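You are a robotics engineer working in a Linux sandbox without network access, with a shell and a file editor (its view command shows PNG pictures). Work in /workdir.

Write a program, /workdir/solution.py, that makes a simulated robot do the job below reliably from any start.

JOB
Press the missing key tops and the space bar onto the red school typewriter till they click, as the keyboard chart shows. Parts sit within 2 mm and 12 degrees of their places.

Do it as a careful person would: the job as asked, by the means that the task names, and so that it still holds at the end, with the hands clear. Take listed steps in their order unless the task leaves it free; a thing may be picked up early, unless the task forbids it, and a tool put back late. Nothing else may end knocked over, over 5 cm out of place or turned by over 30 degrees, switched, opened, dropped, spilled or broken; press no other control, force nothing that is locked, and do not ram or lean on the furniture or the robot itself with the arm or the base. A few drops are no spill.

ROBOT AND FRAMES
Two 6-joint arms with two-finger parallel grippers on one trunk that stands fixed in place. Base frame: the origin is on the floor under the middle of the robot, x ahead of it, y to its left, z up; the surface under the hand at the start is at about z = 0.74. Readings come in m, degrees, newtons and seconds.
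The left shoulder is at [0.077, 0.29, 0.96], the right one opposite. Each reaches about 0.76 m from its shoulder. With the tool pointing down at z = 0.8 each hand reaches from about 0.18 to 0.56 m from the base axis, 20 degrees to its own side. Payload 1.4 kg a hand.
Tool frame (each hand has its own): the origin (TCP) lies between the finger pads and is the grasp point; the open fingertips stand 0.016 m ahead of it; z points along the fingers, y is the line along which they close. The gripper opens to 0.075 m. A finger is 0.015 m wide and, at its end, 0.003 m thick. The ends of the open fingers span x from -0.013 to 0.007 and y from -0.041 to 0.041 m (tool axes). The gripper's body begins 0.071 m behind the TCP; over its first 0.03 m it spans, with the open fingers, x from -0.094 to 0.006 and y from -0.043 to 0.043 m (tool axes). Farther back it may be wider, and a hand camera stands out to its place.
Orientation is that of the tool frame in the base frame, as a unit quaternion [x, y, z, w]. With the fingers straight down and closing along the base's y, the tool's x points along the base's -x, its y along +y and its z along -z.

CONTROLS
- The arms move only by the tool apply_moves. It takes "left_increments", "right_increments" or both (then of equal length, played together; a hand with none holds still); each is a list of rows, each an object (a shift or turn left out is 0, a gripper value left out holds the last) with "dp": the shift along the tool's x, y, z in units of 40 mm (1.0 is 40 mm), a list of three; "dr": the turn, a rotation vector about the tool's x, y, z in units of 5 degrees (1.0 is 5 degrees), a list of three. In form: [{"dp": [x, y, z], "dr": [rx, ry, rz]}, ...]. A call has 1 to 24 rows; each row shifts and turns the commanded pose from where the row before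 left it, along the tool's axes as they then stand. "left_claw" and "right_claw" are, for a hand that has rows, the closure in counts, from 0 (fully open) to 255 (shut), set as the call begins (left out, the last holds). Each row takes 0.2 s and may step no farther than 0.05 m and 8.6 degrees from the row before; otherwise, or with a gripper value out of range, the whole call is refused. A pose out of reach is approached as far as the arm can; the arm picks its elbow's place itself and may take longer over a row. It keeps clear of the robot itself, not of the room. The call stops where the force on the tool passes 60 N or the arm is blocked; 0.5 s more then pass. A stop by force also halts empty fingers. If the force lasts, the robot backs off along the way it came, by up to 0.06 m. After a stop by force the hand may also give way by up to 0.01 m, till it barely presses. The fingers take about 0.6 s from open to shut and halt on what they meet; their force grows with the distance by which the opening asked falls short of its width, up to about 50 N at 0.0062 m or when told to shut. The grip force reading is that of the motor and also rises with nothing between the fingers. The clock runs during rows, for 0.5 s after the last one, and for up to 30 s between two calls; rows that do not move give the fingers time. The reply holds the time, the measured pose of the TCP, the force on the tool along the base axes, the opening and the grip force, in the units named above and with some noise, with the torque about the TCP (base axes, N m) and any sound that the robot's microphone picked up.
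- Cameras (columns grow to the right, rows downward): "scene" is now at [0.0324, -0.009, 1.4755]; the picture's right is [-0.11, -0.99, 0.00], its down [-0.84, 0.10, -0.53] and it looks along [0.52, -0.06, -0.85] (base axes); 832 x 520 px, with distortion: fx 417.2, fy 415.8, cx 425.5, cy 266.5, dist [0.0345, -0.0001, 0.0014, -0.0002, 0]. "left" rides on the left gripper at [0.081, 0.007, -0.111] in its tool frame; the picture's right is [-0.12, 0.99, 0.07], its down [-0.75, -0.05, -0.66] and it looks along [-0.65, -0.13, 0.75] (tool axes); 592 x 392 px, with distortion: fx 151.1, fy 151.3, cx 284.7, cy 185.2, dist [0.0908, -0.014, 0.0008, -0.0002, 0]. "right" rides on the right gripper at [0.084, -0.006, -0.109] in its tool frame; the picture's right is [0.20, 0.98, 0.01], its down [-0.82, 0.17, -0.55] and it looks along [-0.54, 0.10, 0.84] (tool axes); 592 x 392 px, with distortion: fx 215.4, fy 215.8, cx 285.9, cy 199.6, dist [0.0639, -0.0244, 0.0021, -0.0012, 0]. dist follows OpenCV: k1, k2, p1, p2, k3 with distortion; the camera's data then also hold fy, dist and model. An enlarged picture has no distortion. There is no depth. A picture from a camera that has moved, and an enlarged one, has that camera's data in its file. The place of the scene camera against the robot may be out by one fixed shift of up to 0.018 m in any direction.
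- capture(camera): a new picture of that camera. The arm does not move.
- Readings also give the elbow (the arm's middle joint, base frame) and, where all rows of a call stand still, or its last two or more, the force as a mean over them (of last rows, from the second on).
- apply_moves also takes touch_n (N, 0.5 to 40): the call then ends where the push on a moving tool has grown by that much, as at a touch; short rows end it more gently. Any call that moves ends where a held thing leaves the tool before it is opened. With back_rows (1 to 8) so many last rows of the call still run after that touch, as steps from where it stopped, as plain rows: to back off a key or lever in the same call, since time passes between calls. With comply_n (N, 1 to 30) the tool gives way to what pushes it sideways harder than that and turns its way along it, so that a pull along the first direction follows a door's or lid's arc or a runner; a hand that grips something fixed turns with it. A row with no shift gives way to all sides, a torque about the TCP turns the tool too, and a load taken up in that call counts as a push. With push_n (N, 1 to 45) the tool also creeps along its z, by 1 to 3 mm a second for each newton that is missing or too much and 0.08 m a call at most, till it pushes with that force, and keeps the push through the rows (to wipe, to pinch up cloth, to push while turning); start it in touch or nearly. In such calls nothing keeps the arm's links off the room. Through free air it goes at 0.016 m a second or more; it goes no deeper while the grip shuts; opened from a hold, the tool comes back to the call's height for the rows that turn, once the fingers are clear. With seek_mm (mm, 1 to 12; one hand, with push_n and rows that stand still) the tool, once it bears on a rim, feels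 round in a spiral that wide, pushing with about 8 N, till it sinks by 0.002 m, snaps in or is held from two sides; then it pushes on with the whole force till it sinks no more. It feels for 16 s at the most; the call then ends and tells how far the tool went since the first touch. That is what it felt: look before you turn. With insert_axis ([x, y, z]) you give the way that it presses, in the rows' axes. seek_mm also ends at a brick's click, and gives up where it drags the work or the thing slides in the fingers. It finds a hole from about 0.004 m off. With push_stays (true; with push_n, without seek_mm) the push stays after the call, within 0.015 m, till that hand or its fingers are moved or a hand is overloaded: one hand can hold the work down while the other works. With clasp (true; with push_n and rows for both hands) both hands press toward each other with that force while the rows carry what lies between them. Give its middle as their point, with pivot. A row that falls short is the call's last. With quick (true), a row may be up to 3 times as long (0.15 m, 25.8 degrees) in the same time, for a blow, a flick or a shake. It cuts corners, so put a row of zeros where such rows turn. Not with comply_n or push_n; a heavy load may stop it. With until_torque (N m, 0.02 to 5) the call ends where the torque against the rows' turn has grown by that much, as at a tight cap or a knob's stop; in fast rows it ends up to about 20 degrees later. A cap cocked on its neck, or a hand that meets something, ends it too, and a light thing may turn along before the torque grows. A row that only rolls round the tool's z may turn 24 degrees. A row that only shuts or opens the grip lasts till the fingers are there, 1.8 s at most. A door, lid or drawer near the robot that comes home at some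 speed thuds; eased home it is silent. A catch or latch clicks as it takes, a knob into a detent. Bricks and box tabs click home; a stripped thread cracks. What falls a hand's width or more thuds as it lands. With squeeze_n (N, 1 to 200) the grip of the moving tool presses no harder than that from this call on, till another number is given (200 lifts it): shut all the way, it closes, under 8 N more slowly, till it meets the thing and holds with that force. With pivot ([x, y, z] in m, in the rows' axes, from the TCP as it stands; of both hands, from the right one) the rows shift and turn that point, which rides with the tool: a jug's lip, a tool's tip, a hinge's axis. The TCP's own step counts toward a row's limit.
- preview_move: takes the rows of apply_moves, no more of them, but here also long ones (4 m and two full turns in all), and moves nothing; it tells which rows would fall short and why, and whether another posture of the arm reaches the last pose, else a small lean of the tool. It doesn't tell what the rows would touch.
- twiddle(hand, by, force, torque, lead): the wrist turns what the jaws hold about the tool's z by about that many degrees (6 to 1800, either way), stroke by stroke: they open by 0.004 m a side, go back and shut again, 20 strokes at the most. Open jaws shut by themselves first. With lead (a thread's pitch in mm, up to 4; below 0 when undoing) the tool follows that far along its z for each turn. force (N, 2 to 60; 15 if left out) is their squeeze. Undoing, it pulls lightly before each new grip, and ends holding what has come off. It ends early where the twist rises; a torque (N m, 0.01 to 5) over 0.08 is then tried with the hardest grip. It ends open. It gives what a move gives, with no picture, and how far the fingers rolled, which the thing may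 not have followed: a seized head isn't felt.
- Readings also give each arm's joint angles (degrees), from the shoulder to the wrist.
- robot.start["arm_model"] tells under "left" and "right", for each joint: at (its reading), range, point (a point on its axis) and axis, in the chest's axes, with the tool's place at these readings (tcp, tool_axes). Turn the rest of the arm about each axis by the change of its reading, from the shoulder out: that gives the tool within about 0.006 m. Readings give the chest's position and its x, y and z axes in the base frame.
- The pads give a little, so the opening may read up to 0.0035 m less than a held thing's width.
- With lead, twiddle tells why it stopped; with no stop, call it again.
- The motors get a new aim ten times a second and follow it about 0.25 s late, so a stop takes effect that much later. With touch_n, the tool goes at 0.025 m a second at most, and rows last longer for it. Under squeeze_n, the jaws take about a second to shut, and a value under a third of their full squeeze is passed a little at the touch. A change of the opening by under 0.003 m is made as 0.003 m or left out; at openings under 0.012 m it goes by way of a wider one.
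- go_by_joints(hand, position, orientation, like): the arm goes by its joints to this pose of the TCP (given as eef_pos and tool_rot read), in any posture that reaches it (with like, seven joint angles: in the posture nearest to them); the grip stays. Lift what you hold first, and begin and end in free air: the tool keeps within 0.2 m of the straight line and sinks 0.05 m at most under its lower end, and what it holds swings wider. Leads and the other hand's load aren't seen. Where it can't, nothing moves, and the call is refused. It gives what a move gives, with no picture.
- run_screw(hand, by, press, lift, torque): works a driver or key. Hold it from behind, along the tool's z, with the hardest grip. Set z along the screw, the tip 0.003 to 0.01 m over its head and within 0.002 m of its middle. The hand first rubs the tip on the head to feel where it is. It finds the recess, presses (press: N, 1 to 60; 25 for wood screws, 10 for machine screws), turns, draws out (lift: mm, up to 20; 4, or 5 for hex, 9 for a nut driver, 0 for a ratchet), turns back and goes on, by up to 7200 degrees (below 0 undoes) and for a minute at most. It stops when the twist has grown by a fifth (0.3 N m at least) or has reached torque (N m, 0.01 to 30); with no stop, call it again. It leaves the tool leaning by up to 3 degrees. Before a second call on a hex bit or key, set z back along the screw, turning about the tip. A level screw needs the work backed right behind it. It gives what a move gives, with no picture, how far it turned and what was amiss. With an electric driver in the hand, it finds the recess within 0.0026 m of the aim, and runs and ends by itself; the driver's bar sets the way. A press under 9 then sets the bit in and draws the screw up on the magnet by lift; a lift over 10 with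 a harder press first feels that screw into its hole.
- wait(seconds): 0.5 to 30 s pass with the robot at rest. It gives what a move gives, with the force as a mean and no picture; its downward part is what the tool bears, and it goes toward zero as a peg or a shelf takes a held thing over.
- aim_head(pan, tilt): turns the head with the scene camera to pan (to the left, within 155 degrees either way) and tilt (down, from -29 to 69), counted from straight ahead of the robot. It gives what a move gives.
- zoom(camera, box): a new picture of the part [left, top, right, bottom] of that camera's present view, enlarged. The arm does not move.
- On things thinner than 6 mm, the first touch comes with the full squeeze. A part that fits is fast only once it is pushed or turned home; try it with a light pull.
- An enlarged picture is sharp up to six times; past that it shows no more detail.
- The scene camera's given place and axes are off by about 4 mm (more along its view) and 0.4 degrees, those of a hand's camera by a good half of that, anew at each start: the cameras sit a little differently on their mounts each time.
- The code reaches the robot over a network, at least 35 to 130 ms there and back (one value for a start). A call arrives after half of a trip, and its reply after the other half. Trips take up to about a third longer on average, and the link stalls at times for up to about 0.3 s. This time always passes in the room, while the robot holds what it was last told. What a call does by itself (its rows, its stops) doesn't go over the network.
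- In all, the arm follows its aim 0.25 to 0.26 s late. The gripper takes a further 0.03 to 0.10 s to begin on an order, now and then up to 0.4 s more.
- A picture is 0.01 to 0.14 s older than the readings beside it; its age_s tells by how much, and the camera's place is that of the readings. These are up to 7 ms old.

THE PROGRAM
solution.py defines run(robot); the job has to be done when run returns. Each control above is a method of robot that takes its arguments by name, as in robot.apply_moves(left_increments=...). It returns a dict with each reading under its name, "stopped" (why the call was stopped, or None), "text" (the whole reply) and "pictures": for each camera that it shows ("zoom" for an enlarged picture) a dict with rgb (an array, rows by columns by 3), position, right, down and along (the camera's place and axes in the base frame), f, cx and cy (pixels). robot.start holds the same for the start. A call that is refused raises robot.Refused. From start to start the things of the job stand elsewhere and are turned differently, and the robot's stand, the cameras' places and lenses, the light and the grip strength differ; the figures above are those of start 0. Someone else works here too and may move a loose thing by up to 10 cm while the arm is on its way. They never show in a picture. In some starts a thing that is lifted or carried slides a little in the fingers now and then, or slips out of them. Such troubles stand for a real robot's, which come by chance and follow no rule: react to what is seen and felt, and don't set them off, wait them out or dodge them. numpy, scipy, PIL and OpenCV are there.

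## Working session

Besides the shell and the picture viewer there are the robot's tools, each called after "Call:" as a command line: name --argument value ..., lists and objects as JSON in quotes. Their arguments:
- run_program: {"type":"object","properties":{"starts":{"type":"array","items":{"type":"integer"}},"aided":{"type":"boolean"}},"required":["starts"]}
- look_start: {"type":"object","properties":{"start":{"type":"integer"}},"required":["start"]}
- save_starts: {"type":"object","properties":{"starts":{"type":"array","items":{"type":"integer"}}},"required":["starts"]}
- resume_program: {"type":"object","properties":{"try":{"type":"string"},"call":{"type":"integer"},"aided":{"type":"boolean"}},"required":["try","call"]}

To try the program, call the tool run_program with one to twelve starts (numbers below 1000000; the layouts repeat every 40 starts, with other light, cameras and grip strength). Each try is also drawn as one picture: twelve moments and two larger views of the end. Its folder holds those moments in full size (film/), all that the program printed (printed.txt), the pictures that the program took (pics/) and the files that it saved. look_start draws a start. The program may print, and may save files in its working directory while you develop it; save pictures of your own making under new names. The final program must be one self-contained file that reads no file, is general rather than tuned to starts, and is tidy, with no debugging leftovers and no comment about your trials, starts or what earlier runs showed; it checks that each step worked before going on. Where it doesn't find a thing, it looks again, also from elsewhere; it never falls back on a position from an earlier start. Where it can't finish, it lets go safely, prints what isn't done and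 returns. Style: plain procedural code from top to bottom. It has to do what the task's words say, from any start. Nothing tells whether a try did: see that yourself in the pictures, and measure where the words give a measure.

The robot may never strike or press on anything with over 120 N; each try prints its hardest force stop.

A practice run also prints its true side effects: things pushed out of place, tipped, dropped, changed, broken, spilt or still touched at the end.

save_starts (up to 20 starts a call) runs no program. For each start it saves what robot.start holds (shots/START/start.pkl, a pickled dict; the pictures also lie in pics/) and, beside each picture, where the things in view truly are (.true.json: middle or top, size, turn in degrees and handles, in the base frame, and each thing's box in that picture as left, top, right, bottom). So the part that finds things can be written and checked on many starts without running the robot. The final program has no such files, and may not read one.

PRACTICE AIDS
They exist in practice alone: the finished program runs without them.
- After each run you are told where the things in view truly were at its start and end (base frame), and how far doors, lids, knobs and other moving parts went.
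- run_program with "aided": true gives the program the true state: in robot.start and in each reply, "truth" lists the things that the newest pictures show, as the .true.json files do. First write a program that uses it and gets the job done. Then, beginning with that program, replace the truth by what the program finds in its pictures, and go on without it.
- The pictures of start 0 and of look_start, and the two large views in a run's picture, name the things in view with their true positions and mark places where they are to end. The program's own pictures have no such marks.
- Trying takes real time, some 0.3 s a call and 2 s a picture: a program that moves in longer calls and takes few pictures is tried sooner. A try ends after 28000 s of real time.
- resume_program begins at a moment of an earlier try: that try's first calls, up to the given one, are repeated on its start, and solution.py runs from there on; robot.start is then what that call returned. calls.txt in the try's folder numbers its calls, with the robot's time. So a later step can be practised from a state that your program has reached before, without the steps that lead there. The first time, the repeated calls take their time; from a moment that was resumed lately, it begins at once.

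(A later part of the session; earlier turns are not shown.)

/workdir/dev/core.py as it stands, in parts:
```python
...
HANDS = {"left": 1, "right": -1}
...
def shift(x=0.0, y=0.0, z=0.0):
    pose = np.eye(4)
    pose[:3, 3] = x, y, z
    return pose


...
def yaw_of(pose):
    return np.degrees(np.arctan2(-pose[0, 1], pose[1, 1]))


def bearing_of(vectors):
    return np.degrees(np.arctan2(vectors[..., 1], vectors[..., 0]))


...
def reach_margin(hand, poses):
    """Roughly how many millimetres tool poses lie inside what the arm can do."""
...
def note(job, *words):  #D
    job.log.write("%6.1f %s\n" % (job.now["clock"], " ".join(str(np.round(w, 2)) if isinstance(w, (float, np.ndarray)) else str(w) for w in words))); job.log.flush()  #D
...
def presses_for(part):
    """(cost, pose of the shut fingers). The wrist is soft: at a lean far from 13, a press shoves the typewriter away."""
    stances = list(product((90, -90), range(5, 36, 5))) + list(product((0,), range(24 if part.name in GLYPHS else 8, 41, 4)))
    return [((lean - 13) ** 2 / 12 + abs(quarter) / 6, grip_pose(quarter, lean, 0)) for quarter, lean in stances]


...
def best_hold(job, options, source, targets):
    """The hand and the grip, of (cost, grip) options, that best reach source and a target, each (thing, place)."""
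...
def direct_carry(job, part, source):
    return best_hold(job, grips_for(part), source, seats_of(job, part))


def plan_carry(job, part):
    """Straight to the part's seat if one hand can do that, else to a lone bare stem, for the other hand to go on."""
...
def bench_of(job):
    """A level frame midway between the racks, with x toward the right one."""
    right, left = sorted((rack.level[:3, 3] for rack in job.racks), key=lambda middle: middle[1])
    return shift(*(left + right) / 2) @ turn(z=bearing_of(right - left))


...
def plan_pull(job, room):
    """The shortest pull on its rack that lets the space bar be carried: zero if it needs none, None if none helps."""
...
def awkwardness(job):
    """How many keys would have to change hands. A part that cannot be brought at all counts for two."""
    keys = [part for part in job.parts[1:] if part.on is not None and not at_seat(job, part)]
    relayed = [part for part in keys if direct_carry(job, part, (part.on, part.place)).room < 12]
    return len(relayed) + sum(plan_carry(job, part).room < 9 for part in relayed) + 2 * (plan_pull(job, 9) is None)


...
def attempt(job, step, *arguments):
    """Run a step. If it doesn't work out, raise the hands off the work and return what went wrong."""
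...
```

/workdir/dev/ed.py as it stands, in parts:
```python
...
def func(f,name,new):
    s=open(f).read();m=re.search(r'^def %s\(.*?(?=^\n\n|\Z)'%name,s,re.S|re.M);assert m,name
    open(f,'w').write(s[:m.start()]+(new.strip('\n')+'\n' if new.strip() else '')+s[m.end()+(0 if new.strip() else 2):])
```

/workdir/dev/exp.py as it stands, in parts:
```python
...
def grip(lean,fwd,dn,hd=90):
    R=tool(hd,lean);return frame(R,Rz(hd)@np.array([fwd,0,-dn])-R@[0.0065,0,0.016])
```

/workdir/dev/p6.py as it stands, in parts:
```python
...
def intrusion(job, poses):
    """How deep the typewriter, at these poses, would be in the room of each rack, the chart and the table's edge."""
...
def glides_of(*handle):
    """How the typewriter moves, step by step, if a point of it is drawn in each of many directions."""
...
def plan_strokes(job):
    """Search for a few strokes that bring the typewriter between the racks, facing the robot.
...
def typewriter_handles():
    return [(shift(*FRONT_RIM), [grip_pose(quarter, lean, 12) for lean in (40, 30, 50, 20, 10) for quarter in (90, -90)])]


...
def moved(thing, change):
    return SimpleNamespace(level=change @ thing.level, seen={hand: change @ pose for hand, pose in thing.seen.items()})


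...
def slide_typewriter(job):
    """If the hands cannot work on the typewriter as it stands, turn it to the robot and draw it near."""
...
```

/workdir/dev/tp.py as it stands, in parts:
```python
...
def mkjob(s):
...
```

```bash
cd /workdir/dev && cat reach.py | head -40; cat > t16.py <<'E'
from tp import *
for s in range(40):
    try: job=mkjob(s)
    except Exception as e: print(s,'?',e);continue
    b=bench_of(job);P=job.keyboard.level;Q=inv(b)@P
    rel=[(p.name[:2],round(plan_carry(job,p).room)) for p in job.parts[1:] if direct_carry(job,p,(p.on,p.place)).room<12]
    pl=plan_pull(job,9)
    pr=[best_hold(job,presses_for(p),(job.keyboard,p.seat),[(job.keyboard,p.seat)]) for p in job.parts]
    print('%2d b(%d,%d,%d) P(%d,%d,%d) Q(%d,%d,%d) aw%d'%(s,*b[:2,3],yaw_of(b)+90,*P[:2,3],yaw_of(P)+90,*Q[:2,3],yaw_of(Q),awkwardness(job)),'pull',None if pl is None else round(norm(pl)),'maxlean',round(max(np.degrees(np.arcsin(-h.grip[2,0])) for h in pr)),' '.join('%s%d'%r for r in rel))
E
python3 t16.py
```

```text
from exp import *
import json,glob
def cik(h,T):
    s=1 if h=='right' else -1
    x,z=T[:3,0],T[:3,2]
    w=T[:3,3]-0.166*z-0.045*x-[0.06,-0.3*s,0.96]
    phi=np.arctan2(w[1],w[0]);er=np.array([np.cos(phi),np.sin(phi),0]);en=np.array([-er[1],er[0],0])
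    d=unit(z-en*(z@en));j4=w-0.074*d
    r,hz=j4@er-0.02,j4[2];D=np.hypot(r,hz);L1,L2=0.264,0.2523
    bend=np.arccos(np.clip((D*D-L1*L1-L2*L2)/(2*L1*L2),-1,1))
    q2=np.arctan2(r,hz)-np.arctan2(L2*np.sin(bend),L1+L2*np.cos(bend));q3=bend+np.radians(13.77)
    q4=np.arctan2(d@er,d[2])%(2*np.pi)-q2-q3
    q5=np.pi/2-s*np.arcsin(z@en)
    a=np.cross(en,d);q6=np.arctan2(np.cross(a,x)@z,a@x)*s
    q=np.degrees([s*phi,q2,q3,q4,q5,q6])
    return q,min((0.5163-D)*1000,(88-abs(q[3]))*2,(118-abs(q[5]))*2,(88-abs(q[4]-90))*2)
def layout(s):
    T={}
    for f in glob.glob(f'/workdir/shots/{s}/pics/*.true.json'):
        for t in json.load(open(f))['things']: T[t['name']]=t
    t=T['red school typewriter'];sc=t['size'][0]/0.35;z=t['foot_top_z'][0]
    W=frame(Rz(t['yaw']),[*t['centre'][:2],z]);R={}
    for h in RK:
        c=[(T[f'letter {n.lower()} key top'],v) for n,v in RK[h].items() if f'letter {n.lower()} key top' in T]
        if c:
            o=np.array([t['centre']-Rz(t['yaw'])@v*sc for t,v in c]);assert o.std(0).max()<0.002,s
            R[h]=frame(Rz(c[0][0]['yaw']),o.mean(0)+[0,0,0.0045])
    return sc,W,R
if __name__=='__main__':
  st=pickle.load(open('/workdir/shots/0/start.pkl','rb'))
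  for h in('left','right'):
    a=arm_of(st,h);q=np.array([20,40,60,30,110,70.]);print(cik(h,fk(a,q)))
  ST=dict(STEM);ST['sl']=np.array([-94.7,-106,39.4])/1000;ST['sr']=np.array([111.2,-106,39.4])/1000;ST['bar']=np.array([5.5,-126,36])/1000
  for s in range(40):
    sc,W,R=layout(s)
    line=f'{s:2d} yaw {np.degrees(np.arctan2(W[1,0],W[0,0])):5.0f} '
    def marg(h,F,p,k,l): return min(cik(h,F@tr(p*sc+[0,0,dz])@grip(l,-0.003,0.0045,90+k))[1] for dz in(0,0.03))
    for h in R:
        for n in list(RK[h])[:9]+(['bar'] if h=='right' else []):
            src=RK[h].get(n,np.array([0,0.083,0]));dst=ST[n if n!='SHIFT' else 's'+h[0]]
 0 b(417,-18,1) P(537,-37,3) Q(21,118,1) aw0 pull 0 maxlean 24 
 1 b(360,-113,0) P(445,-122,4) Q(6,84,4) aw0 pull 0 maxlean 24 
 2 b(450,-4,4) P(575,31,18) Q(-25,126,13) aw0 pull 0 maxlean 24 
 3 b(377,56,0) P(583,52,265) Q(6,205,-95) aw20 pull 60 maxlean 35 SH-36 M-16 B-28 C-21 X-54 SH-5 J-54 H-54 F-54 A-54
 4 b(392,-104,-8) P(527,-79,-10) Q(-46,128,-1) aw1 pull 0 maxlean 24 A19
 5 b(424,-18,0) P(544,-13,-2) Q(-3,119,-2) aw0 pull 0 maxlean 24 
 6 b(359,11,-3) P(498,33,15) Q(-29,136,18) aw0 pull 0 maxlean 24 
 7 b(366,13,-2) P(483,31,-15) Q(-21,115,-12) aw0 pull 0 maxlean 24 
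 8 b(520,-84,-6) P(666,-88,-15) Q(-14,144,-8) aw4 pull 0 maxlean 40 L34 K34 G34 A32
 9 b(434,-92,-2) P(564,-89,-4) Q(-9,129,-1) aw1 pull 0 maxlean 24 L35
10 b(495,83,-1) P(606,53,-5) Q(26,111,-3) aw3 pull 0 maxlean 28 X35 F35 A35
11 b(385,-46,-4) P(507,-41,-25) Q(-14,120,-20) aw0 pull 0 maxlean 24 
12 b(498,40,0) P(601,27,8) Q(13,102,8) aw0 pull 0 maxlean 28 
13 b(456,-46,4) P(552,-25,-16) Q(-13,97,-20) aw0 pull 0 maxlean 24 
14 b(429,73,-6) P(458,35,-90) Q(34,32,-83) aw5 pull 0 maxlean 24 B28 C28 X29 F29 A29
15 b(498,4,-3) P(628,-7,-13) Q(4,129,-9) aw2 pull 0 maxlean 32 X35 A35
16 b(488,43,2) P(690,64,-90) Q(-13,202,-92) aw34 pull None maxlean 35 SH-92 M-53 N8 B-81 V-27 C-56 X-118 Z-80 SH-99 J-94 H-113 G-23 F-123 D-57 S-74 A-91
17 ? 'left'
18 b(453,-87,4) P(559,-72,4) Q(-8,106,0) aw1 pull 0 maxlean 24 L35
19 b(385,-92,-9) P(685,-8,159) Q(-131,281,168) aw38 pull None maxlean 35 SH-234 M-188 N-177 B-167 V-160 C-148 X-139 Z-130 SH-147 L-192 K-181 J-170 H-159 G-149 F-140 D-148 S-172 A-112
20 b(519,-82,-4) P(659,-94,-5) Q(0,140,0) aw4 pull 0 maxlean 36 N35 L35 K35 G35
21 b(505,-60,0) P(631,-53,15) Q(-5,125,14) aw4 pull 25 maxlean 28 N35 L35 K35 G35
22 b(397,47,2) P(529,37,-16) Q(16,131,-18) aw0 pull 0 maxlean 24 
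23 b(518,-82,-1) P(659,-79,-15) Q(-8,140,-13) aw3 pull 25 maxlean 36 L35 K35 A35
24 b(534,78,3) P(648,129,-9) Q(-42,116,-12) aw18 pull None maxlean 24 M-25 B-28 C-28 X-28 J-28 H-28 F-28 A-28
25 b(431,-101,-9) P(591,-90,-23) Q(-38,154,-13) aw0 pull 0 maxlean 28 
26 b(408,32,5) P(500,53,13) Q(-12,92,7) aw0 pull 0 maxlean 24 
27 b(490,-23,0) P(668,1,-89) Q(-23,177,-89) aw33 pull None maxlean 35 SH-27 M-62 N10 B-62 V-23 C-62 X-62 Z-73 SH-91 J-62 H-62 G-21 F-62 D-54 S-70 A-86
28 b(505,-75,1) P(643,-62,3) Q(-9,137,1) aw4 pull 25 maxlean 32 N35 L35 K35 G35
29 b(515,-101,-9) P(654,-85,-6) Q(-38,134,3) aw4 pull 0 maxlean 36 N35 L35 K35 G35
30 b(507,58,3) P(637,102,24) Q(-35,131,20) aw4 pull None maxlean 36 L35 A35
31 b(399,-16,-6) P(537,-17,-2) Q(-15,136,4) aw0 pull 0 maxlean 24 
32 b(502,-54,5) P(620,-35,17) Q(-7,119,11) aw2 pull 45 maxlean 28 L35 K35
33 b(338,-20,1) P(608,33,193) Q(-45,271,-168) aw38 pull None maxlean 35 SH-151 M-114 N-99 B-128 V-115 C-125 X-145 Z-141 SH-153 L-66 K-73 J-137 H-149 G-95 F-150 D-112 S-121 A-132
34 b(451,50,-2) P(513,58,64) Q(-10,60,66) aw1 pull 0 maxlean 28 Z12
35 b(366,-24,-4) P(510,9,6) Q(-45,139,10) aw0 pull 0 maxlean 24 
36 b(371,-43,-9) P(485,-61,-14) Q(0,114,-4) aw0 pull 0 maxlean 24 
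37 b(431,-23,-3) P(653,-27,269) Q(-9,221,-87) aw33 pull None maxlean 35 SH-5 M-39 N11 B-39 V-22 C-39 X-55 Z-72 SH-90 J-39 H-39 G-21 F-39 D-53 S-69 A-85
38 b(384,-49,-3) P(527,-50,-10) Q(-7,142,-6) aw0 pull 0 maxlean 24 
39 b(514,21,-1) P(553,8,11) Q(12,38,12) aw0 pull 0 maxlean 24 
```

```bash
cd /workdir/dev && cat ed.py build.py && cat > e1.py <<'E'
from ed import *
func('p6.py','plan_strokes','''def plan_strokes(job):
    """Search for strokes that are worth their trouble, toward a place between the racks where the keys face the robot.

    Each stroke is (hand, handle, grip, glide).
    """
    bench, start = bench_of(job), job.keyboard.level
    goal = bench @ shift(0, np.clip(540 - norm(bench[:2, 3]), 30, 110))
    allowed = intrusion(job, start)
    waiting, done, best = {"start": (0, 0, start, [])}, set(), (np.inf, [])
    while waiting and len(done) < 60:
        cell = min(waiting, key=lambda cell: waiting[cell][0])
        _, spent, pose, strokes = waiting.pop(cell)
        if spent + 5 > best[0]:
            continue
        done.add(cell)
        best = min(best, (spent + hardship(job, pose), strokes), key=lambda plan: plan[0])
        for handle, grips in typewriter_handles():
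            glides, holds = glides_of(*handle[:2, 3]), list(product(HANDS, grips))
            poses, counts = pose @ glides, np.arange(glides.shape[1])
            rooms = np.array([reach_margin(hand, poses @ handle @ grip) for hand, grip in holds])
            rooms = np.minimum.accumulate(np.minimum(rooms, 30), axis=-1)
            bumps = np.maximum.accumulate(np.maximum(intrusion(job, poses) - allowed, 0).sum(axis=-1), axis=-1)
            costs = spent + 20 + 4 * bumps + (30 - rooms.max(axis=0)) / 3 + counts / 2
            off = inv(goal) @ poses
            totals = costs + norm(off[..., :2, 3], axis=-1) + 4 * abs(bearing_of(off[..., :3, 0]))
            for way, count in np.argwhere((rooms.max(axis=0) > 10) & (counts > 1) & (bumps < 15)):
                end = poses[way, count]
                cell = (*np.round(end[:2, 3] / 30), round(yaw_of(end) / 10))
                if cell not in done and totals[way, count] < waiting.get(cell, (np.inf,))[0]:
                    hand, grip = holds[rooms[:, way, count].argmax()]
                    stroke = hand, handle, grip, glides[way, 1:count + 1]
                    waiting[cell] = totals[way, count], costs[way, count], end, strokes + [stroke]
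    plan_strokes.info = len(done), best[0]  #D
    return best[1]
''')
func('p6.py','awkwardness','''def hardship(job, pose):
    """What makes the work harder with the typewriter at this pose: changes of hands, slanted presses, seats out of reach."""
    trial = SimpleNamespace(**{**vars(job), "keyboard": moved(job.keyboard, pose @ inv(job.keyboard.level))})
    total = 300 * (plan_pull(trial, 9) is None)
    for part in job.parts:
        if part.on is not None and part.on is not job.keyboard:
            seat = trial.keyboard, part.seat
            press = best_hold(trial, presses_for(part), seat, [seat])
            total += 10 * (direct_carry(trial, part, (part.on, part.place)).room < 15)
            total += 300 * (press.room < 12) + max(40 - press.merit, 0) / 5
    return total
''')
func('p6.py','slide_typewriter','''def slide_typewriter(job):
    """If the hands cannot work well on the typewriter as it stands, turn it to the robot and draw it near."""
    for _ in range(14):
        strokes = plan_strokes(job)
        note(job, "STROKES", job.keyboard.level[:3, 3], yaw_of(job.keyboard.level), [(s[0], len(s[3]), round(yaw_of(s[3][-1]))) for s in strokes], plan_strokes.info, time.process_time())  #D
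        if not strokes:
            return
        attempt(job, drag, job.keyboard, *strokes[0], 45)
''')
E
python3 e1.py && cd .. && python3 dev/build.py && cd dev && python3 - <<'E'
s=open('tp.py').read()
i=s.index("if __name__")
s=s[:i]+'''if __name__=='__main__':
  for s in map(int,sys.argv[1:]):
    job=mkjob(s);t=time.time();P=job.keyboard.level;out=[];a0=hardship(job,P)
    for done in range(10):
        st = plan_strokes(job)
        if not st: break
        h,hd,g,gl=st[0];I=intrusion(job,P@gl).max(0);P=P@gl[-1];job.keyboard.level=P
        out.append('| %s%d,%d q%d l%d n%d/%d>(%d,%d,%d) i%d'%(h[0],hd[0,3],hd[1,3],round(yaw_of(g)-90),round(np.degrees(np.arcsin(-g[2,0]))),len(gl),len(st),*P[:2,3],yaw_of(P)+90,I.max()))
    pl=plan_pull(job,7)
    if a0>5:print(s,round(a0),*out,'=>',round(hardship(job,P)),' '.join(p.name[:2] for p in job.parts for c in [direct_carry(job,p,(p.on,p.place))] if c.room<12),'pull',None if pl is None else round(norm(pl)),'%.0fs'%(time.time()-t))
'''
open('tp.py','w').write(s)
E
(python3 tp.py 3 8 10 14 15 16 20 21 4 9 12 25 34 > ../tmp/a.txt &  python3 tp.py 23 24 27 28 29 30 32 37 > ../tmp/b.txt; wait); cat ../tmp/a.txt ../tmp/b.txt
```

```text
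import re
def sub(f,a,b):
    s=open(f).read();assert s.count(a)==1,(f,a,s.count(a));open(f,'w').write(s.replace(a,b))
def func(f,name,new):
    s=open(f).read();m=re.search(r'^def %s\(.*?(?=^\n\n|\Z)'%name,s,re.S|re.M);assert m,name
    open(f,'w').write(s[:m.start()]+(new.strip('\n')+'\n' if new.strip() else '')+s[m.end()+(0 if new.strip() else 2):])
import sys,glob,re
s=''.join(open(f).read() for f in sorted(glob.glob('/workdir/dev/p[0-9].py')))
s=s.replace('@GLYPHS\n',open('/workdir/dev/glyphs.txt').read()).rstrip('\n')+'\n'
open('/workdir/dev/core.py','w').write(s)
if 'clean' in sys.argv: s=re.sub(r'\n{4,}','\n\n\n',''.join(l for l in s.splitlines(True) if not l.rstrip().endswith('#D')))
open('/workdir/solution.py','w').write(s)
compile(s,'solution.py','exec')
3 817 | l8,-139 q90 l40 n4/2>(544,54,-77) i23 | l8,-139 q90 l40 n8/1>(457,65,-45) i0 => 0  pull 0 7s
8 123 | r8,-139 q90 l40 n4/1>(588,-67,-15) i22 => 10  pull 0 2s
10 40 | l8,-139 q-90 l40 n4/1>(526,59,-5) i5 => 0  pull 0 1s
14 60 => 60 sp B C X F A pull 0 3s
15 32 | l8,-139 q-90 l40 n5/1>(536,-17,-2) i11 => 0  pull 0 1s
16 5642 | l8,-139 q90 l40 n7/2>(617,91,-61) i0 | l8,-139 q90 l10 n10/1>(587,-3,-19) i0 => 20 sp A pull 0 11s
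20 73 | r8,-139 q90 l40 n4/1>(593,-65,-13) i39 => 10 sp pull 0 4s
21 60 | l8,-139 q-90 l40 n4/2>(665,-13,0) i1 | l8,-139 q-90 l40 n4/1>(585,-14,0) i2 => 10 sp pull 25 4s
4 10 => 10 A pull 0 0s
9 10 => 10 L pull 0 0s
34 10 => 10 Z pull 0 0s
23 86 | r8,-139 q90 l40 n3/1>(600,-72,-11) i6 => 10 sp pull 25 3s
24 390 | l8,-139 q-90 l40 n5/1>(572,98,5) i10 => 20 sp A pull 80 2s
27 5607 | l8,-139 q90 l40 n8/1>(592,-12,-54) i0 => 62 sp C X F A pull 0 10s
28 59 | l8,-139 q-90 l40 n3/1>(601,-42,-6) i34 => 10 sp pull 25 3s
29 64 | r8,-139 q90 l40 n5/1>(554,-75,-6) i5 => 0  pull 0 1s
30 375 | l8,-139 q-90 l40 n4/1>(566,95,15) i0 => 10 sp pull 0 6s
32 40 => 40 sp L K pull 45 1s
37 5597 | l8,-139 q90 l40 n10/1>(547,2,-49) i0 => 20 A pull 0 4s
```

Call:
run_program --starts '[43,54,56,64,67,70,77,48,50,60,55,69]' --aided true

```text
start 43: the program ran to its end; ended at 1276 s after 1124 calls; force stops 0; side effects: none; picture: runs/024_start43/film.png
truly, at the start (base frame, m): red school typewriter middle [0.583, 0.052, 0.805], turned 175.0 degrees; space bar middle [0.459, -0.236, 0.753], turned 100.0 degrees; letter a key top middle [0.34, -0.256, 0.752], turned -80.0 degrees; letter s key top middle [0.417, 0.406, 0.752], turned -93.0 degrees; letter d key top middle [0.334, 0.365, 0.752], turned -93.0 degrees; letter f key top middle [0.387, -0.294, 0.752], turned -80.0 degrees; letter g key top middle [0.372, 0.317, 0.752], turned -93.0 degrees; letter h key top middle [0.348, -0.301, 0.752], turned -80.0 degrees; letter j key top middle [0.38, -0.249, 0.752], turned -80.0 degrees; letter k key top middle [0.412, 0.315, 0.752], turned -93.0 degrees; letter l key top middle [0.377, 0.408, 0.752], turned -93.0 degrees; letter z key top middle [0.332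, 0.319, 0.752], turned -93.0 degrees; letter x key top middle [0.419, -0.242, 0.752], turned -80.0 degrees; letter c key top middle [0.372, -0.204, 0.752], turned -80.0 degrees; letter v key top middle [0.337, 0.411, 0.752], turned -93.0 degrees; letter b key top middle [0.412, -0.197, 0.752], turned -80.0 degrees
truly, at the end (base frame, m): red school typewriter middle [0.483, 0.062, 0.805], turned -145.0 degrees; space bar middle [0.402, 0.15, 0.766], turned 35.0 degrees; letter a key top middle [0.492, 0.168, 0.777], turned -145.0 degrees; letter s key top middle [0.478, 0.158, 0.777], turned -145.0 degrees; letter d key top middle [0.463, 0.148, 0.777], turned -145.0 degrees; letter f key top middle [0.449, 0.138, 0.777], turned -147.0 degrees; letter g key top middle [0.435, 0.128, 0.777], turned -145.0 degrees; letter h key top middle [0.421, 0.118, 0.777], turned -146.0 degrees; letter j key top middle [0.407, 0.108, 0.777], turned -145.0 degrees; letter k key top middle [0.392, 0.098, 0.777], turned -145.0 degrees; letter l key top middle [0.378, 0.088, 0.777], turned -147.0 degrees; letter z key top middle [0.477, 0.179, 0.769], turned -145.0 degrees; letter x key top middle [0.462, 0.169, 0.769], turned -144.0 degrees; letter c key top middle [0.448, 0.159, 0.769], turned -144.0 degrees; letter v key top middle [0.433, 0.149, 0.769], turned -145.0 degrees; letter b key top middle [0.419, 0.138, 0.769], turned -141.0 degrees
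Not fitted: SHIFT (it fell off its stem)

start 54: the program ran to its end; ended at 1256 s after 1076 calls; force stops 2, the hardest at 60 N; side effects: none; picture: runs/024_start54/film.png
truly, at the start (base frame, m): red school typewriter middle [0.458, 0.034, 0.818], turned -180.0 degrees; space bar middle [0.481, -0.205, 0.764], turned -90.0 degrees; letter a key top middle [0.358, -0.205, 0.764], turned -90.0 degrees; letter s key top middle [0.51, 0.39, 0.764], turned -101.0 degrees; letter d key top middle [0.421, 0.359, 0.764], turned -101.0 degrees; letter f key top middle [0.399, -0.252, 0.764], turned -90.0 degrees; letter g key top middle [0.452, 0.305, 0.764], turned -101.0 degrees; letter h key top middle [0.358, -0.252, 0.764], turned -90.0 degrees; letter j key top middle [0.399, -0.205, 0.764], turned -90.0 degrees; letter k key top middle [0.492, 0.297, 0.764], turned -101.0 degrees; letter l key top middle [0.47, 0.398, 0.764], turned -101.0 degrees; letter z key top middle [0.411, 0.313, 0.764], turned -101.0 degrees; letter x key top middle [0.44, -0.205, 0.764], turned -90.0 degrees; letter c key top middle [0.399, -0.158, 0.764], turned -90.0 degrees; letter v key top middle [0.43, 0.406, 0.764], turned -101.0 degrees; letter b key top middle [0.44, -0.158, 0.764], turned -90.0 degrees
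truly, at the end (base frame, m): red school typewriter middle [0.458, 0.035, 0.818], turned -180.0 degrees; space bar middle [0.442, 0.156, 0.778], turned -179.0 degrees; letter a key top middle [0.529, 0.119, 0.791], turned 179.0 degrees; letter s key top middle [0.511, 0.119, 0.789], turned -178.0 degrees; letter d key top middle [0.493, 0.119, 0.789], turned -177.0 degrees; letter f key top middle [0.475, 0.119, 0.791], turned -174.0 degrees; letter g key top middle [0.457, 0.119, 0.789], turned -180.0 degrees; letter h key top middle [0.439, 0.118, 0.789], turned 180.0 degrees; letter j key top middle [0.421, 0.118, 0.789], turned 180.0 degrees; letter k key top middle [0.403, 0.118, 0.789], turned -180.0 degrees; letter l key top middle [0.385, 0.118, 0.789], turned -180.0 degrees; letter z key top middle [0.522, 0.137, 0.781], turned 180.0 degrees; letter x key top middle [0.504, 0.137, 0.782], turned -177.0 degrees; letter c key top middle [0.486, 0.137, 0.781], turned 179.0 degrees; letter v key top middle [0.468, 0.137, 0.781], turned -179.0 degrees; letter b key top middle [0.449, 0.137, 0.781], turned -180.0 degrees

start 56: the program ran to its end; ended at 952 s after 862 calls; force stops 0; side effects: top s is still touched; picture: runs/024_start56/film.png
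truly, at the start (base frame, m): red school typewriter middle [0.69, 0.064, 0.814], turned -180.0 degrees; space bar middle [0.581, -0.265, 0.76], turned -94.0 degrees; letter a key top middle [0.458, -0.256, 0.76], turned -94.0 degrees; letter s key top middle [0.526, 0.384, 0.76], turned -100.0 degrees; letter d key top middle [0.437, 0.353, 0.76], turned -100.0 degrees; letter f key top middle [0.496, -0.305, 0.76], turned -94.0 degrees; letter g key top middle [0.47, 0.299, 0.76], turned -100.0 degrees; letter h key top middle [0.455, -0.302, 0.76], turned -94.0 degrees; letter j key top middle [0.499, -0.259, 0.76], turned -94.0 degrees; letter k key top middle [0.51, 0.292, 0.76], turned -100.0 degrees; letter l key top middle [0.486, 0.392, 0.76], turned -100.0 degrees; letter z key top middle [0.429, 0.306, 0.76], turned -100.0 degrees; letter x key top middle [0.54, -0.262, 0.76], turned -94.0 degrees; letter c key top middle [0.503, -0.212, 0.76], turned -94.0 degrees; letter v key top middle [0.445, 0.399, 0.76], turned -100.0 degrees; letter b key top middle [0.544, -0.215, 0.76], turned -94.0 degrees
truly, at the end (base frame, m): red school typewriter middle [0.563, 0.049, 0.814], turned -129.0 degrees; space bar middle [0.459, 0.113, 0.773], turned -129.0 degrees; letter a key top middle [0.542, 0.156, 0.785], turned -129.0 degrees; letter s key top middle [0.277, 0.427, 0.971], turned -65.0 degrees; letter d key top middle [0.52, 0.128, 0.785], turned -129.0 degrees; letter f key top middle [0.508, 0.115, 0.785], turned -130.0 degrees; letter g key top middle [0.497, 0.101, 0.785], turned -129.0 degrees; letter h key top middle [0.486, 0.087, 0.785], turned -129.0 degrees; letter j key top middle [0.475, 0.073, 0.785], turned -129.0 degrees; letter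 k key top middle [0.464, 0.059, 0.785], turned -129.0 degrees; letter l key top middle [0.452, 0.045, 0.785], turned -131.0 degrees; letter z key top middle [0.524, 0.163, 0.776], turned -129.0 degrees; letter x key top middle [0.513, 0.149, 0.776], turned -129.0 degrees; letter c key top middle [0.501, 0.135, 0.776], turned -129.0 degrees; letter v key top middle [0.49, 0.121, 0.776], turned -129.0 degrees; letter b key top middle [0.478, 0.106, 0.776], turned -128.0 degrees
Not fitted: S (it fell off its stem)

start 64: the program ran to its end; ended at 998 s after 895 calls; force stops 0; side effects: none; picture: runs/024_start64/film.png
truly, at the start (base frame, m): red school typewriter middle [0.648, 0.129, 0.814], turned -99.0 degrees; space bar middle [0.629, -0.203, 0.763], turned -80.0 degrees; letter a key top middle [0.514, -0.223, 0.763], turned -80.0 degrees; letter s key top middle [0.531, 0.432, 0.763], turned -63.0 degrees; letter d key top middle [0.481, 0.357, 0.763], turned -63.0 degrees; letter f key top middle [0.56, -0.261, 0.763], turned -80.0 degrees; letter g key top middle [0.536, 0.335, 0.763], turned -63.0 degrees; letter h key top middle [0.522, -0.267, 0.763], turned -80.0 degrees; letter j key top middle [0.553, -0.217, 0.763], turned -80.0 degrees; letter k key top middle [0.571, 0.352, 0.763], turned -63.0 degrees; letter l key top middle [0.496, 0.414, 0.763], turned -63.0 degrees; letter z key top middle [0.501, 0.317, 0.763], turned -63.0 degrees; letter x key top middle [0.591, -0.21, 0.763], turned -80.0 degrees; letter c key top middle [0.545, -0.173, 0.763], turned -80.0 degrees; letter v key top middle [0.461, 0.397, 0.763], turned -63.0 degrees; letter b key top middle [0.583, -0.166, 0.763], turned -80.0 degrees
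truly, at the end (base frame, m): red school typewriter middle [0.616, 0.091, 0.814], turned -72.0 degrees; space bar middle [0.511, 0.042, 0.776], turned -72.0 degrees; letter a key top middle [0.519, 0.13, 0.787], turned -71.0 degrees; letter s key top middle [0.525, 0.114, 0.787], turned -72.0 degrees; letter d key top middle [0.53, 0.098, 0.788], turned -74.0 degrees; letter f key top middle [0.535, 0.082, 0.787], turned -72.0 degrees; letter g key top middle [0.54, 0.066, 0.787], turned -72.0 degrees; letter h key top middle [0.546, 0.05, 0.787], turned -72.0 degrees; letter j key top middle [0.551, 0.034, 0.787], turned -71.0 degrees; letter k key top middle [0.556, 0.018, 0.787], turned -72.0 degrees; letter l key top middle [0.561, 0.002, 0.787], turned -71.0 degrees; letter x key top middle [0.51, 0.103, 0.778], turned -72.0 degrees; letter c key top middle [0.515, 0.087, 0.778], turned -72.0 degrees; letter v key top middle [0.521, 0.07, 0.778], turned -71.0 degrees; letter b key top middle [0.526, 0.054, 0.778], turned -71.0 degrees; letter n key top middle [0.531, 0.038, 0.778], turned -68.0 degrees

start 67: the program ran to its end; ended at 1058 s after 1048 calls; force stops 0; side effects: top s is still touched; picture: runs/024_start67/film.png
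truly, at the start (base frame, m): red school typewriter middle [0.668, 0.001, 0.809], turned -179.0 degrees; space bar middle [0.574, -0.316, 0.756], turned 87.0 degrees; letter a key top middle [0.452, -0.31, 0.755], turned -93.0 degrees; letter s key top middle [0.536, 0.303, 0.755], turned -100.0 degrees; letter d key top middle [0.448, 0.271, 0.755], turned -100.0 degrees; letter f key top middle [0.49, -0.358, 0.755], turned -93.0 degrees; letter g key top middle [0.48, 0.218, 0.755], turned -100.0 degrees; letter h key top middle [0.449, -0.356, 0.755], turned -93.0 degrees; letter j key top middle [0.493, -0.312, 0.755], turned -93.0 degrees; letter k key top middle [0.52, 0.211, 0.755], turned -100.0 degrees; letter l key top middle [0.496, 0.31, 0.755], turned -100.0 degrees; letter z key top middle [0.44, 0.225, 0.755], turned -100.0 degrees; letter x key top middle [0.533, -0.314, 0.755], turned -93.0 degrees; letter c key top middle [0.495, -0.265, 0.755], turned -93.0 degrees; letter v key top middle [0.456, 0.317, 0.755], turned -100.0 degrees; letter b key top middle [0.536, -0.268, 0.755], turned -93.0 degrees
truly, at the end (base frame, m): red school typewriter middle [0.583, -0.01, 0.809], turned -143.0 degrees; space bar middle [0.559, -0.297, 0.756], turned 86.0 degrees; letter a key top middle [0.589, 0.099, 0.781], turned -143.0 degrees; letter s key top middle [0.276, 0.433, 0.97], turned -66.0 degrees; letter d key top middle [0.561, 0.077, 0.781], turned -143.0 degrees; letter f key top middle [0.547, 0.067, 0.781], turned -143.0 degrees; letter g key top middle [0.532, 0.056, 0.781], turned -143.0 degrees; letter h key top middle [0.518, 0.046, 0.781], turned -143.0 degrees; letter j key top middle [0.504, 0.035, 0.781], turned -142.0 degrees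; letter k key top middle [0.49, 0.024, 0.781], turned -143.0 degrees; letter l key top middle [0.476, 0.014, 0.781], turned -143.0 degrees; letter z key top middle [0.573, 0.11, 0.772], turned -143.0 degrees; letter x key top middle [0.559, 0.099, 0.772], turned -145.0 degrees; letter c key top middle [0.481, -0.245, 0.755], turned -94.0 degrees; letter v key top middle [0.53, 0.077, 0.772], turned -143.0 degrees; letter b key top middle [0.521, -0.248, 0.755], turned -94.0 degrees
Not fitted: space bar (the hand did not get there)
Not fitted: M (it is out of reach)
Not fitted: B (it is out of reach)
Not fitted: C (it is out of reach)
Not fitted: S (it fell off its stem)

start 70: the program ran to its end; ended at 1311 s after 1069 calls; force stops 1, the hardest at 60 N; side effects: none; picture: runs/024_start70/film.png
truly, at the start (base frame, m): red school typewriter middle [0.637, 0.102, 0.821], turned -66.0 degrees; space bar middle [0.603, -0.268, 0.769], turned 76.0 degrees; letter a key top middle [0.486, -0.24, 0.768], turned -104.0 degrees; letter s key top middle [0.535, 0.41, 0.768], turned -95.0 degrees; letter d key top middle [0.451, 0.371, 0.768], turned -95.0 degrees; letter f key top middle [0.514, -0.294, 0.768], turned -104.0 degrees; letter g key top middle [0.487, 0.322, 0.768], turned -95.0 degrees; letter h key top middle [0.475, -0.285, 0.768], turned -104.0 degrees; letter j key top middle [0.525, -0.25, 0.768], turned -104.0 degrees; letter k key top middle [0.527, 0.318, 0.768], turned -95.0 degrees; letter l key top middle [0.495, 0.413, 0.768], turned -95.0 degrees; letter z key top middle [0.447, 0.325, 0.768], turned -95.0 degrees; letter x key top middle [0.564, -0.259, 0.768], turned -104.0 degrees; letter c key top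 middle [0.536, -0.205, 0.768], turned -104.0 degrees; letter v key top middle [0.455, 0.416, 0.768], turned -95.0 degrees; letter b key top middle [0.575, -0.214, 0.768], turned -104.0 degrees
truly, at the end (base frame, m): red school typewriter middle [0.623, 0.113, 0.821], turned -73.0 degrees; space bar middle [0.603, -0.269, 0.769], turned 76.0 degrees; letter a key top middle [0.524, 0.155, 0.793], turned -72.0 degrees; letter s key top middle [0.53, 0.138, 0.793], turned -70.0 degrees; letter d key top middle [0.535, 0.122, 0.793], turned -73.0 degrees; letter f key top middle [0.54, 0.105, 0.793], turned -72.0 degrees; letter g key top middle [0.545, 0.088, 0.793], turned -72.0 degrees; letter h key top middle [0.55, 0.072, 0.793], turned -73.0 degrees; letter j key top middle [0.556, 0.055, 0.793], turned -72.0 degrees; letter k key top middle [0.561, 0.038, 0.793], turned -73.0 degrees; letter l key top middle [0.566, 0.022, 0.793], turned -73.0 degrees; letter z key top middle [0.509, 0.144, 0.785], turned -73.0 degrees; letter x key top middle [0.514, 0.127, 0.785], turned -73.0 degrees; letter c key top middle [0.52, 0.11, 0.785], turned -73.0 degrees; letter v key top middle [0.525, 0.093, 0.785], turned -73.0 degrees; letter b key top middle [0.53, 0.076, 0.785], turned -72.0 degrees
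Not fitted: space bar (it is out of reach)

start 77: the program ran to its end; ended at 806 s after 735 calls; force stops 0; side effects: top s is still touched; picture: runs/024_start77/film.png
truly, at the start (base frame, m): red school typewriter middle [0.653, -0.027, 0.809], turned 179.0 degrees; space bar middle [0.495, -0.315, 0.756], turned 88.0 degrees; letter a key top middle [0.373, -0.31, 0.755], turned -92.0 degrees; letter s key top middle [0.502, 0.298, 0.755], turned -107.0 degrees; letter d key top middle [0.41, 0.277, 0.755], turned -107.0 degrees; letter f key top middle [0.412, -0.358, 0.755], turned -92.0 degrees; letter g key top middle [0.435, 0.221, 0.755], turned -107.0 degrees; letter h key top middle [0.371, -0.356, 0.755], turned -92.0 degrees; letter j key top middle [0.414, -0.312, 0.755], turned -92.0 degrees; letter k key top middle [0.474, 0.209, 0.755], turned -107.0 degrees; letter l key top middle [0.463, 0.31, 0.755], turned -107.0 degrees; letter z key top middle [0.397, 0.233, 0.755], turned -107.0 degrees; letter x key top middle [0.454, -0.313, 0.755], turned -92.0 degrees; letter c key top middle [0.415, -0.265, 0.755], turned -92.0 degrees; letter v key top middle [0.424, 0.322, 0.755], turned -107.0 degrees; letter b key top middle [0.456, -0.267, 0.755], turned -92.0 degrees
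truly, at the end (base frame, m): red school typewriter middle [0.552, -0.013, 0.809], turned -141.0 degrees; space bar middle [0.465, 0.071, 0.769], turned 39.0 degrees; letter a key top middle [0.554, 0.096, 0.781], turned -141.0 degrees; letter s key top middle [0.283, 0.419, 0.968], turned -62.0 degrees; letter d key top middle [0.527, 0.073, 0.781], turned -141.0 degrees; letter f key top middle [0.513, 0.062, 0.781], turned -141.0 degrees; letter g key top middle [0.5, 0.051, 0.781], turned -139.0 degrees; letter h key top middle [0.486, 0.04, 0.781], turned -139.0 degrees; letter j key top middle [0.415, -0.311, 0.755], turned -92.0 degrees; letter k key top middle [0.458, 0.018, 0.781], turned -141.0 degrees; letter l key top middle [0.445, 0.007, 0.781], turned -141.0 degrees; letter z key top middle [0.539, 0.106, 0.772], turned -141.0 degrees; letter x key top middle [0.455, -0.313, 0.755], turned -92.0 degrees; letter c key top middle [0.51, 0.083, 0.772], turned -141.0 degrees; letter v key top middle [0.496, 0.072, 0.772], turned -141.0 degrees; letter b key top middle [0.482, 0.061, 0.772], turned -141.0 degrees
Not fitted: X (it is no longer in its place)
Not fitted: J (it is no longer in its place)
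Not fitted: S (it fell off its stem)

start 48: the program ran to its end; ended at 1068 s after 956 calls; force stops 0; side effects: none; picture: runs/024_start48/film.png
truly, at the start (base frame, m): red school typewriter middle [0.666, -0.088, 0.821], turned -105.0 degrees; space bar middle [0.566, -0.379, 0.769], turned -100.0 degrees; letter a key top middle [0.448, -0.358, 0.769], turned -100.0 degrees; letter s key top middle [0.603, 0.231, 0.769], turned -102.0 degrees; letter d key top middle [0.515, 0.203, 0.769], turned -102.0 degrees; letter f key top middle [0.479, -0.41, 0.769], turned -100.0 degrees; letter g key top middle [0.545, 0.15, 0.769], turned -102.0 degrees; letter h key top middle [0.44, -0.402, 0.769], turned -100.0 degrees; letter j key top middle [0.488, -0.365, 0.769], turned -100.0 degrees; letter k key top middle [0.584, 0.142, 0.769], turned -102.0 degrees; letter l key top middle [0.564, 0.239, 0.769], turned -102.0 degrees; letter z key top middle [0.506, 0.158, 0.769], turned -102.0 degrees; letter x key top middle [0.527, -0.372, 0.769], turned -100.0 degrees; letter c key top middle [0.496, -0.32, 0.769], turned -100.0 degrees; letter b key top middle [0.535, -0.327, 0.769], turned -100.0 degrees; letter n key top middle [0.593, 0.186, 0.769], turned -102.0 degrees
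truly, at the end (base frame, m): red school typewriter middle [0.62, -0.078, 0.821], turned -106.0 degrees; space bar middle [0.503, -0.059, 0.782], turned -106.0 degrees; letter a key top middle [0.561, 0.011, 0.793], turned -110.0 degrees; letter s key top middle [0.556, -0.006, 0.793], turned -106.0 degrees; letter d key top middle [0.551, -0.023, 0.793], turned -107.0 degrees; letter f key top middle [0.547, -0.039, 0.793], turned -107.0 degrees; letter g key top middle [0.542, -0.056, 0.793], turned -108.0 degrees; letter h key top middle [0.537, -0.073, 0.793], turned -110.0 degrees; letter j key top middle [0.532, -0.089, 0.793], turned -106.0 degrees; letter k key top middle [0.527, -0.106, 0.793], turned -106.0 degrees; letter l key top middle [0.522, -0.123, 0.793], turned -108.0 degrees; letter z key top middle [0.543, 0.01, 0.785], turned -106.0 degrees; letter x key top middle [0.537, -0.007, 0.785], turned -106.0 degrees; letter c key top middle [0.532, -0.024, 0.785], turned -108.0 degrees; letter v key top middle [0.527, -0.041, 0.785], turned -106.0 degrees; letter b key top middle [0.522, -0.058, 0.785], turned -106.0 degrees

start 50: the program ran to its end; ended at 1153 s after 1078 calls; force stops 1, the hardest at 60 N; side effects: none; picture: runs/024_start50/film.png
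truly, at the start (base frame, m): red school typewriter middle [0.606, 0.053, 0.821], turned -95.0 degrees; space bar middle [0.562, -0.209, 0.769], turned 106.0 degrees; letter a key top middle [0.448, -0.241, 0.769], turned -74.0 degrees; letter s key top middle [0.549, 0.439, 0.769], turned -96.0 degrees; letter d key top middle [0.465, 0.401, 0.769], turned -96.0 degrees; letter f key top middle [0.498, -0.274, 0.769], turned -74.0 degrees; letter g key top middle [0.5, 0.352, 0.769], turned -96.0 degrees; letter h key top middle [0.46, -0.285, 0.769], turned -74.0 degrees; letter j key top middle [0.486, -0.231, 0.769], turned -74.0 degrees; letter k key top middle [0.54, 0.348, 0.769], turned -96.0 degrees; letter l key top middle [0.509, 0.442, 0.769], turned -96.0 degrees; letter z key top middle [0.461, 0.356, 0.769], turned -96.0 degrees; letter x key top middle [0.524, -0.22, 0.769], turned -74.0 degrees; letter c key top middle [0.474, -0.187, 0.769], turned -74.0 degrees; letter v key top middle [0.47, 0.446, 0.769], turned -96.0 degrees; letter b key top middle [0.512, -0.176, 0.769], turned -74.0 degrees
truly, at the end (base frame, m): red school typewriter middle [0.606, 0.053, 0.821], turned -95.0 degrees; space bar middle [0.488, 0.048, 0.782], turned -95.0 degrees; letter a key top middle [0.531, 0.128, 0.793], turned -95.0 degrees; letter s key top middle [0.53, 0.111, 0.793], turned -95.0 degrees; letter d key top middle [0.528, 0.094, 0.793], turned -95.0 degrees; letter f key top middle [0.527, 0.076, 0.793], turned -97.0 degrees; letter g key top middle [0.525, 0.059, 0.793], turned -93.0 degrees; letter h key top middle [0.524, 0.042, 0.793], turned -95.0 degrees; letter j key top middle [0.522, 0.025, 0.793], turned -94.0 degrees; letter k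 key top middle [0.521, 0.008, 0.793], turned -95.0 degrees; letter l key top middle [0.52, -0.01, 0.793], turned -91.0 degrees; letter z key top middle [0.513, 0.124, 0.785], turned -95.0 degrees; letter x key top middle [0.512, 0.106, 0.785], turned -95.0 degrees; letter c key top middle [0.51, 0.089, 0.785], turned -95.0 degrees; letter v key top middle [0.508, 0.071, 0.785], turned -90.0 degrees; letter b key top middle [0.507, 0.054, 0.785], turned -96.0 degrees

start 60: the program ran to its end; ended at 1142 s after 1015 calls; force stops 0; side effects: none; picture: runs/024_start60/film.png
truly, at the start (base frame, m): red school typewriter middle [0.659, -0.094, 0.82], turned -95.0 degrees; space bar middle [0.58, -0.384, 0.766], turned 91.0 degrees; letter a key top middle [0.455, -0.385, 0.765], turned -89.0 degrees; letter s key top middle [0.599, 0.246, 0.765], turned -114.0 degrees; letter d key top middle [0.503, 0.235, 0.765], turned -114.0 degrees; letter f key top middle [0.497, -0.433, 0.765], turned -89.0 degrees; letter g key top middle [0.522, 0.175, 0.765], turned -114.0 degrees; letter h key top middle [0.455, -0.433, 0.765], turned -89.0 degrees; letter j key top middle [0.497, -0.385, 0.765], turned -89.0 degrees; letter k key top middle [0.561, 0.158, 0.765], turned -114.0 degrees; letter l key top middle [0.561, 0.262, 0.765], turned -114.0 degrees; letter z key top middle [0.484, 0.192, 0.765], turned -114.0 degrees; letter x key top middle [0.538, -0.385, 0.765], turned -89.0 degrees; letter c key top middle [0.496, -0.337, 0.765], turned -89.0 degrees; letter v key top middle [0.522, 0.279, 0.765], turned -114.0 degrees; letter b key top middle [0.538, -0.337, 0.765], turned -89.0 degrees
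truly, at the end (base frame, m): red school typewriter middle [0.624, -0.084, 0.82], turned -98.0 degrees; space bar middle [0.489, -0.255, 0.771], turned -127.0 degrees; letter a key top middle [0.549, -0.001, 0.791], turned -100.0 degrees; letter s key top middle [0.546, -0.019, 0.791], turned -98.0 degrees; letter d key top middle [0.544, -0.037, 0.791], turned -98.0 degrees; letter f key top middle [0.542, -0.055, 0.791], turned -98.0 degrees; letter g key top middle [0.539, -0.073, 0.791], turned -98.0 degrees; letter h key top middle [0.537, -0.091, 0.791], turned -98.0 degrees; letter j key top middle [0.534, -0.109, 0.791], turned -98.0 degrees; letter k key top middle [0.532, -0.127, 0.791], turned -98.0 degrees; letter l key top middle [0.529, -0.145, 0.791], turned -98.0 degrees; letter z key top middle [0.53, -0.005, 0.782], turned -99.0 degrees; letter x key top middle [0.527, -0.023, 0.782], turned -99.0 degrees; letter c key top middle [0.525, -0.041, 0.782], turned -98.0 degrees; letter v key top middle [0.522, -0.06, 0.782], turned -100.0 degrees; letter b key top middle [0.52, -0.078, 0.782], turned -98.0 degrees
Not fitted: space bar (it slipped from the fingers)

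start 55: the program ran to its end; ended at 1128 s after 1085 calls; force stops 0; side effects: none; picture: runs/024_start55/film.png
truly, at the start (base frame, m): red school typewriter middle [0.628, -0.007, 0.821], turned -103.0 degrees; space bar middle [0.558, -0.317, 0.768], turned 69.0 degrees; letter a key top middle [0.445, -0.275, 0.768], turned -111.0 degrees; letter s key top middle [0.554, 0.344, 0.768], turned -90.0 degrees; letter d key top middle [0.474, 0.297, 0.768], turned -90.0 degrees; letter g key top middle [0.514, 0.251, 0.768], turned -90.0 degrees; letter j key top middle [0.483, -0.289, 0.768], turned -111.0 degrees; letter k key top middle [0.555, 0.252, 0.768], turned -90.0 degrees; letter l key top middle [0.514, 0.343, 0.768], turned -90.0 degrees; letter z key top middle [0.474, 0.251, 0.768], turned -90.0 degrees; letter x key top middle [0.521, -0.303, 0.768], turned -111.0 degrees; letter c key top middle [0.499, -0.246, 0.768], turned -111.0 degrees; letter v key top middle [0.473, 0.343, 0.768], turned -90.0 degrees; letter b key top middle [0.537, -0.26, 0.768], turned -111.0 degrees; letter n key top middle [0.554, 0.298, 0.768], turned -90.0 degrees; letter m key top middle [0.461, -0.232, 0.768], turned -111.0 degrees
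truly, at the end (base frame, m): red school typewriter middle [0.628, -0.007, 0.821], turned -103.0 degrees; space bar middle [0.509, 0.005, 0.781], turned 77.0 degrees; letter a key top middle [0.563, 0.079, 0.793], turned -102.0 degrees; letter s key top middle [0.559, 0.062, 0.793], turned -103.0 degrees; letter d key top middle [0.555, 0.045, 0.793], turned -103.0 degrees; letter f key top middle [0.552, 0.028, 0.793], turned -102.0 degrees; letter g key top middle [0.548, 0.011, 0.793], turned -103.0 degrees; letter h key top middle [0.544, -0.007, 0.793], turned -103.0 degrees; letter j key top middle [0.54, -0.024, 0.793], turned -104.0 degrees; letter k key top middle [0.536, -0.041, 0.793], turned -102.0 degrees; letter l key top middle [0.533, -0.058, 0.793], turned -103.0 degrees; letter z key top middle [0.544, 0.077, 0.785], turned -102.0 degrees; letter x key top middle [0.541, 0.059, 0.785], turned -103.0 degrees; letter c key top middle [0.536, 0.042, 0.784], turned -103.0 degrees; letter v key top middle [0.552, 0.036, 0.78], turned -78.0 degrees; letter b key top middle [0.53, 0.013, 0.78], turned -140.0 degrees
Not fitted: N (it slipped from the fingers)
Not fitted: B (it fell off its stem)
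Not fitted: V (it fell off its stem)

start 69: the program ran to its end; ended at 923 s after 795 calls; force stops 0; side effects: none; picture: runs/024_start69/film.png
truly, at the start (base frame, m): red school typewriter middle [0.654, -0.085, 0.802], turned -96.0 degrees; space bar middle [0.549, -0.341, 0.752], turned 105.0 degrees; letter a key top middle [0.436, -0.372, 0.751], turned -75.0 degrees; letter d key top middle [0.519, 0.168, 0.751], turned -104.0 degrees; letter f key top middle [0.485, -0.405, 0.751], turned -75.0 degrees; letter g key top middle [0.546, 0.115, 0.751], turned -104.0 degrees; letter h key top middle [0.448, -0.415, 0.751], turned -75.0 degrees; letter j key top middle [0.473, -0.362, 0.751], turned -75.0 degrees; letter l key top middle [0.568, 0.201, 0.751], turned -104.0 degrees; letter z key top middle [0.509, 0.124, 0.751], turned -104.0 degrees; letter x key top middle [0.511, -0.352, 0.751], turned -75.0 degrees; letter c key top middle [0.462, -0.319, 0.751], turned -75.0 degrees; letter v key top middle [0.53, 0.211, 0.751], turned -104.0 degrees; letter b key top middle [0.499, -0.309, 0.751], turned -75.0 degrees; letter m key top middle [0.424, -0.329, 0.751], turned -75.0 degrees; shift key top middle [0.557, 0.158, 0.751], turned -104.0 degrees
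truly, at the end (base frame, m): red school typewriter middle [0.592, -0.088, 0.802], turned -96.0 degrees; space bar middle [0.476, -0.09, 0.764], turned -96.0 degrees; letter a key top middle [0.52, -0.013, 0.775], turned -96.0 degrees; letter s key top middle [0.518, -0.029, 0.775], turned -96.0 degrees; letter d key top middle [0.516, -0.046, 0.775], turned -97.0 degrees; letter f key top middle [0.514, -0.063, 0.775], turned -94.0 degrees; letter g key top middle [0.513, -0.08, 0.775], turned -96.0 degrees; letter h key top middle [0.511, -0.097, 0.775], turned -96.0 degrees; letter j key top middle [0.509, -0.114, 0.775], turned -96.0 degrees; letter k key top middle [0.507, -0.131, 0.775], turned -96.0 degrees; letter l key top middle [0.506, -0.148, 0.775], turned -96.0 degrees; letter z key top middle [0.502, -0.017, 0.767], turned -96.0 degrees; letter x key top middle [0.5, -0.034, 0.767], turned -95.0 degrees; letter c key top middle [0.498, -0.051, 0.767], turned -96.0 degrees; letter v key top middle [0.496, -0.068, 0.767], turned -96.0 degrees; letter b key top middle [0.494, -0.085, 0.767], turned -90.0 degrees
```

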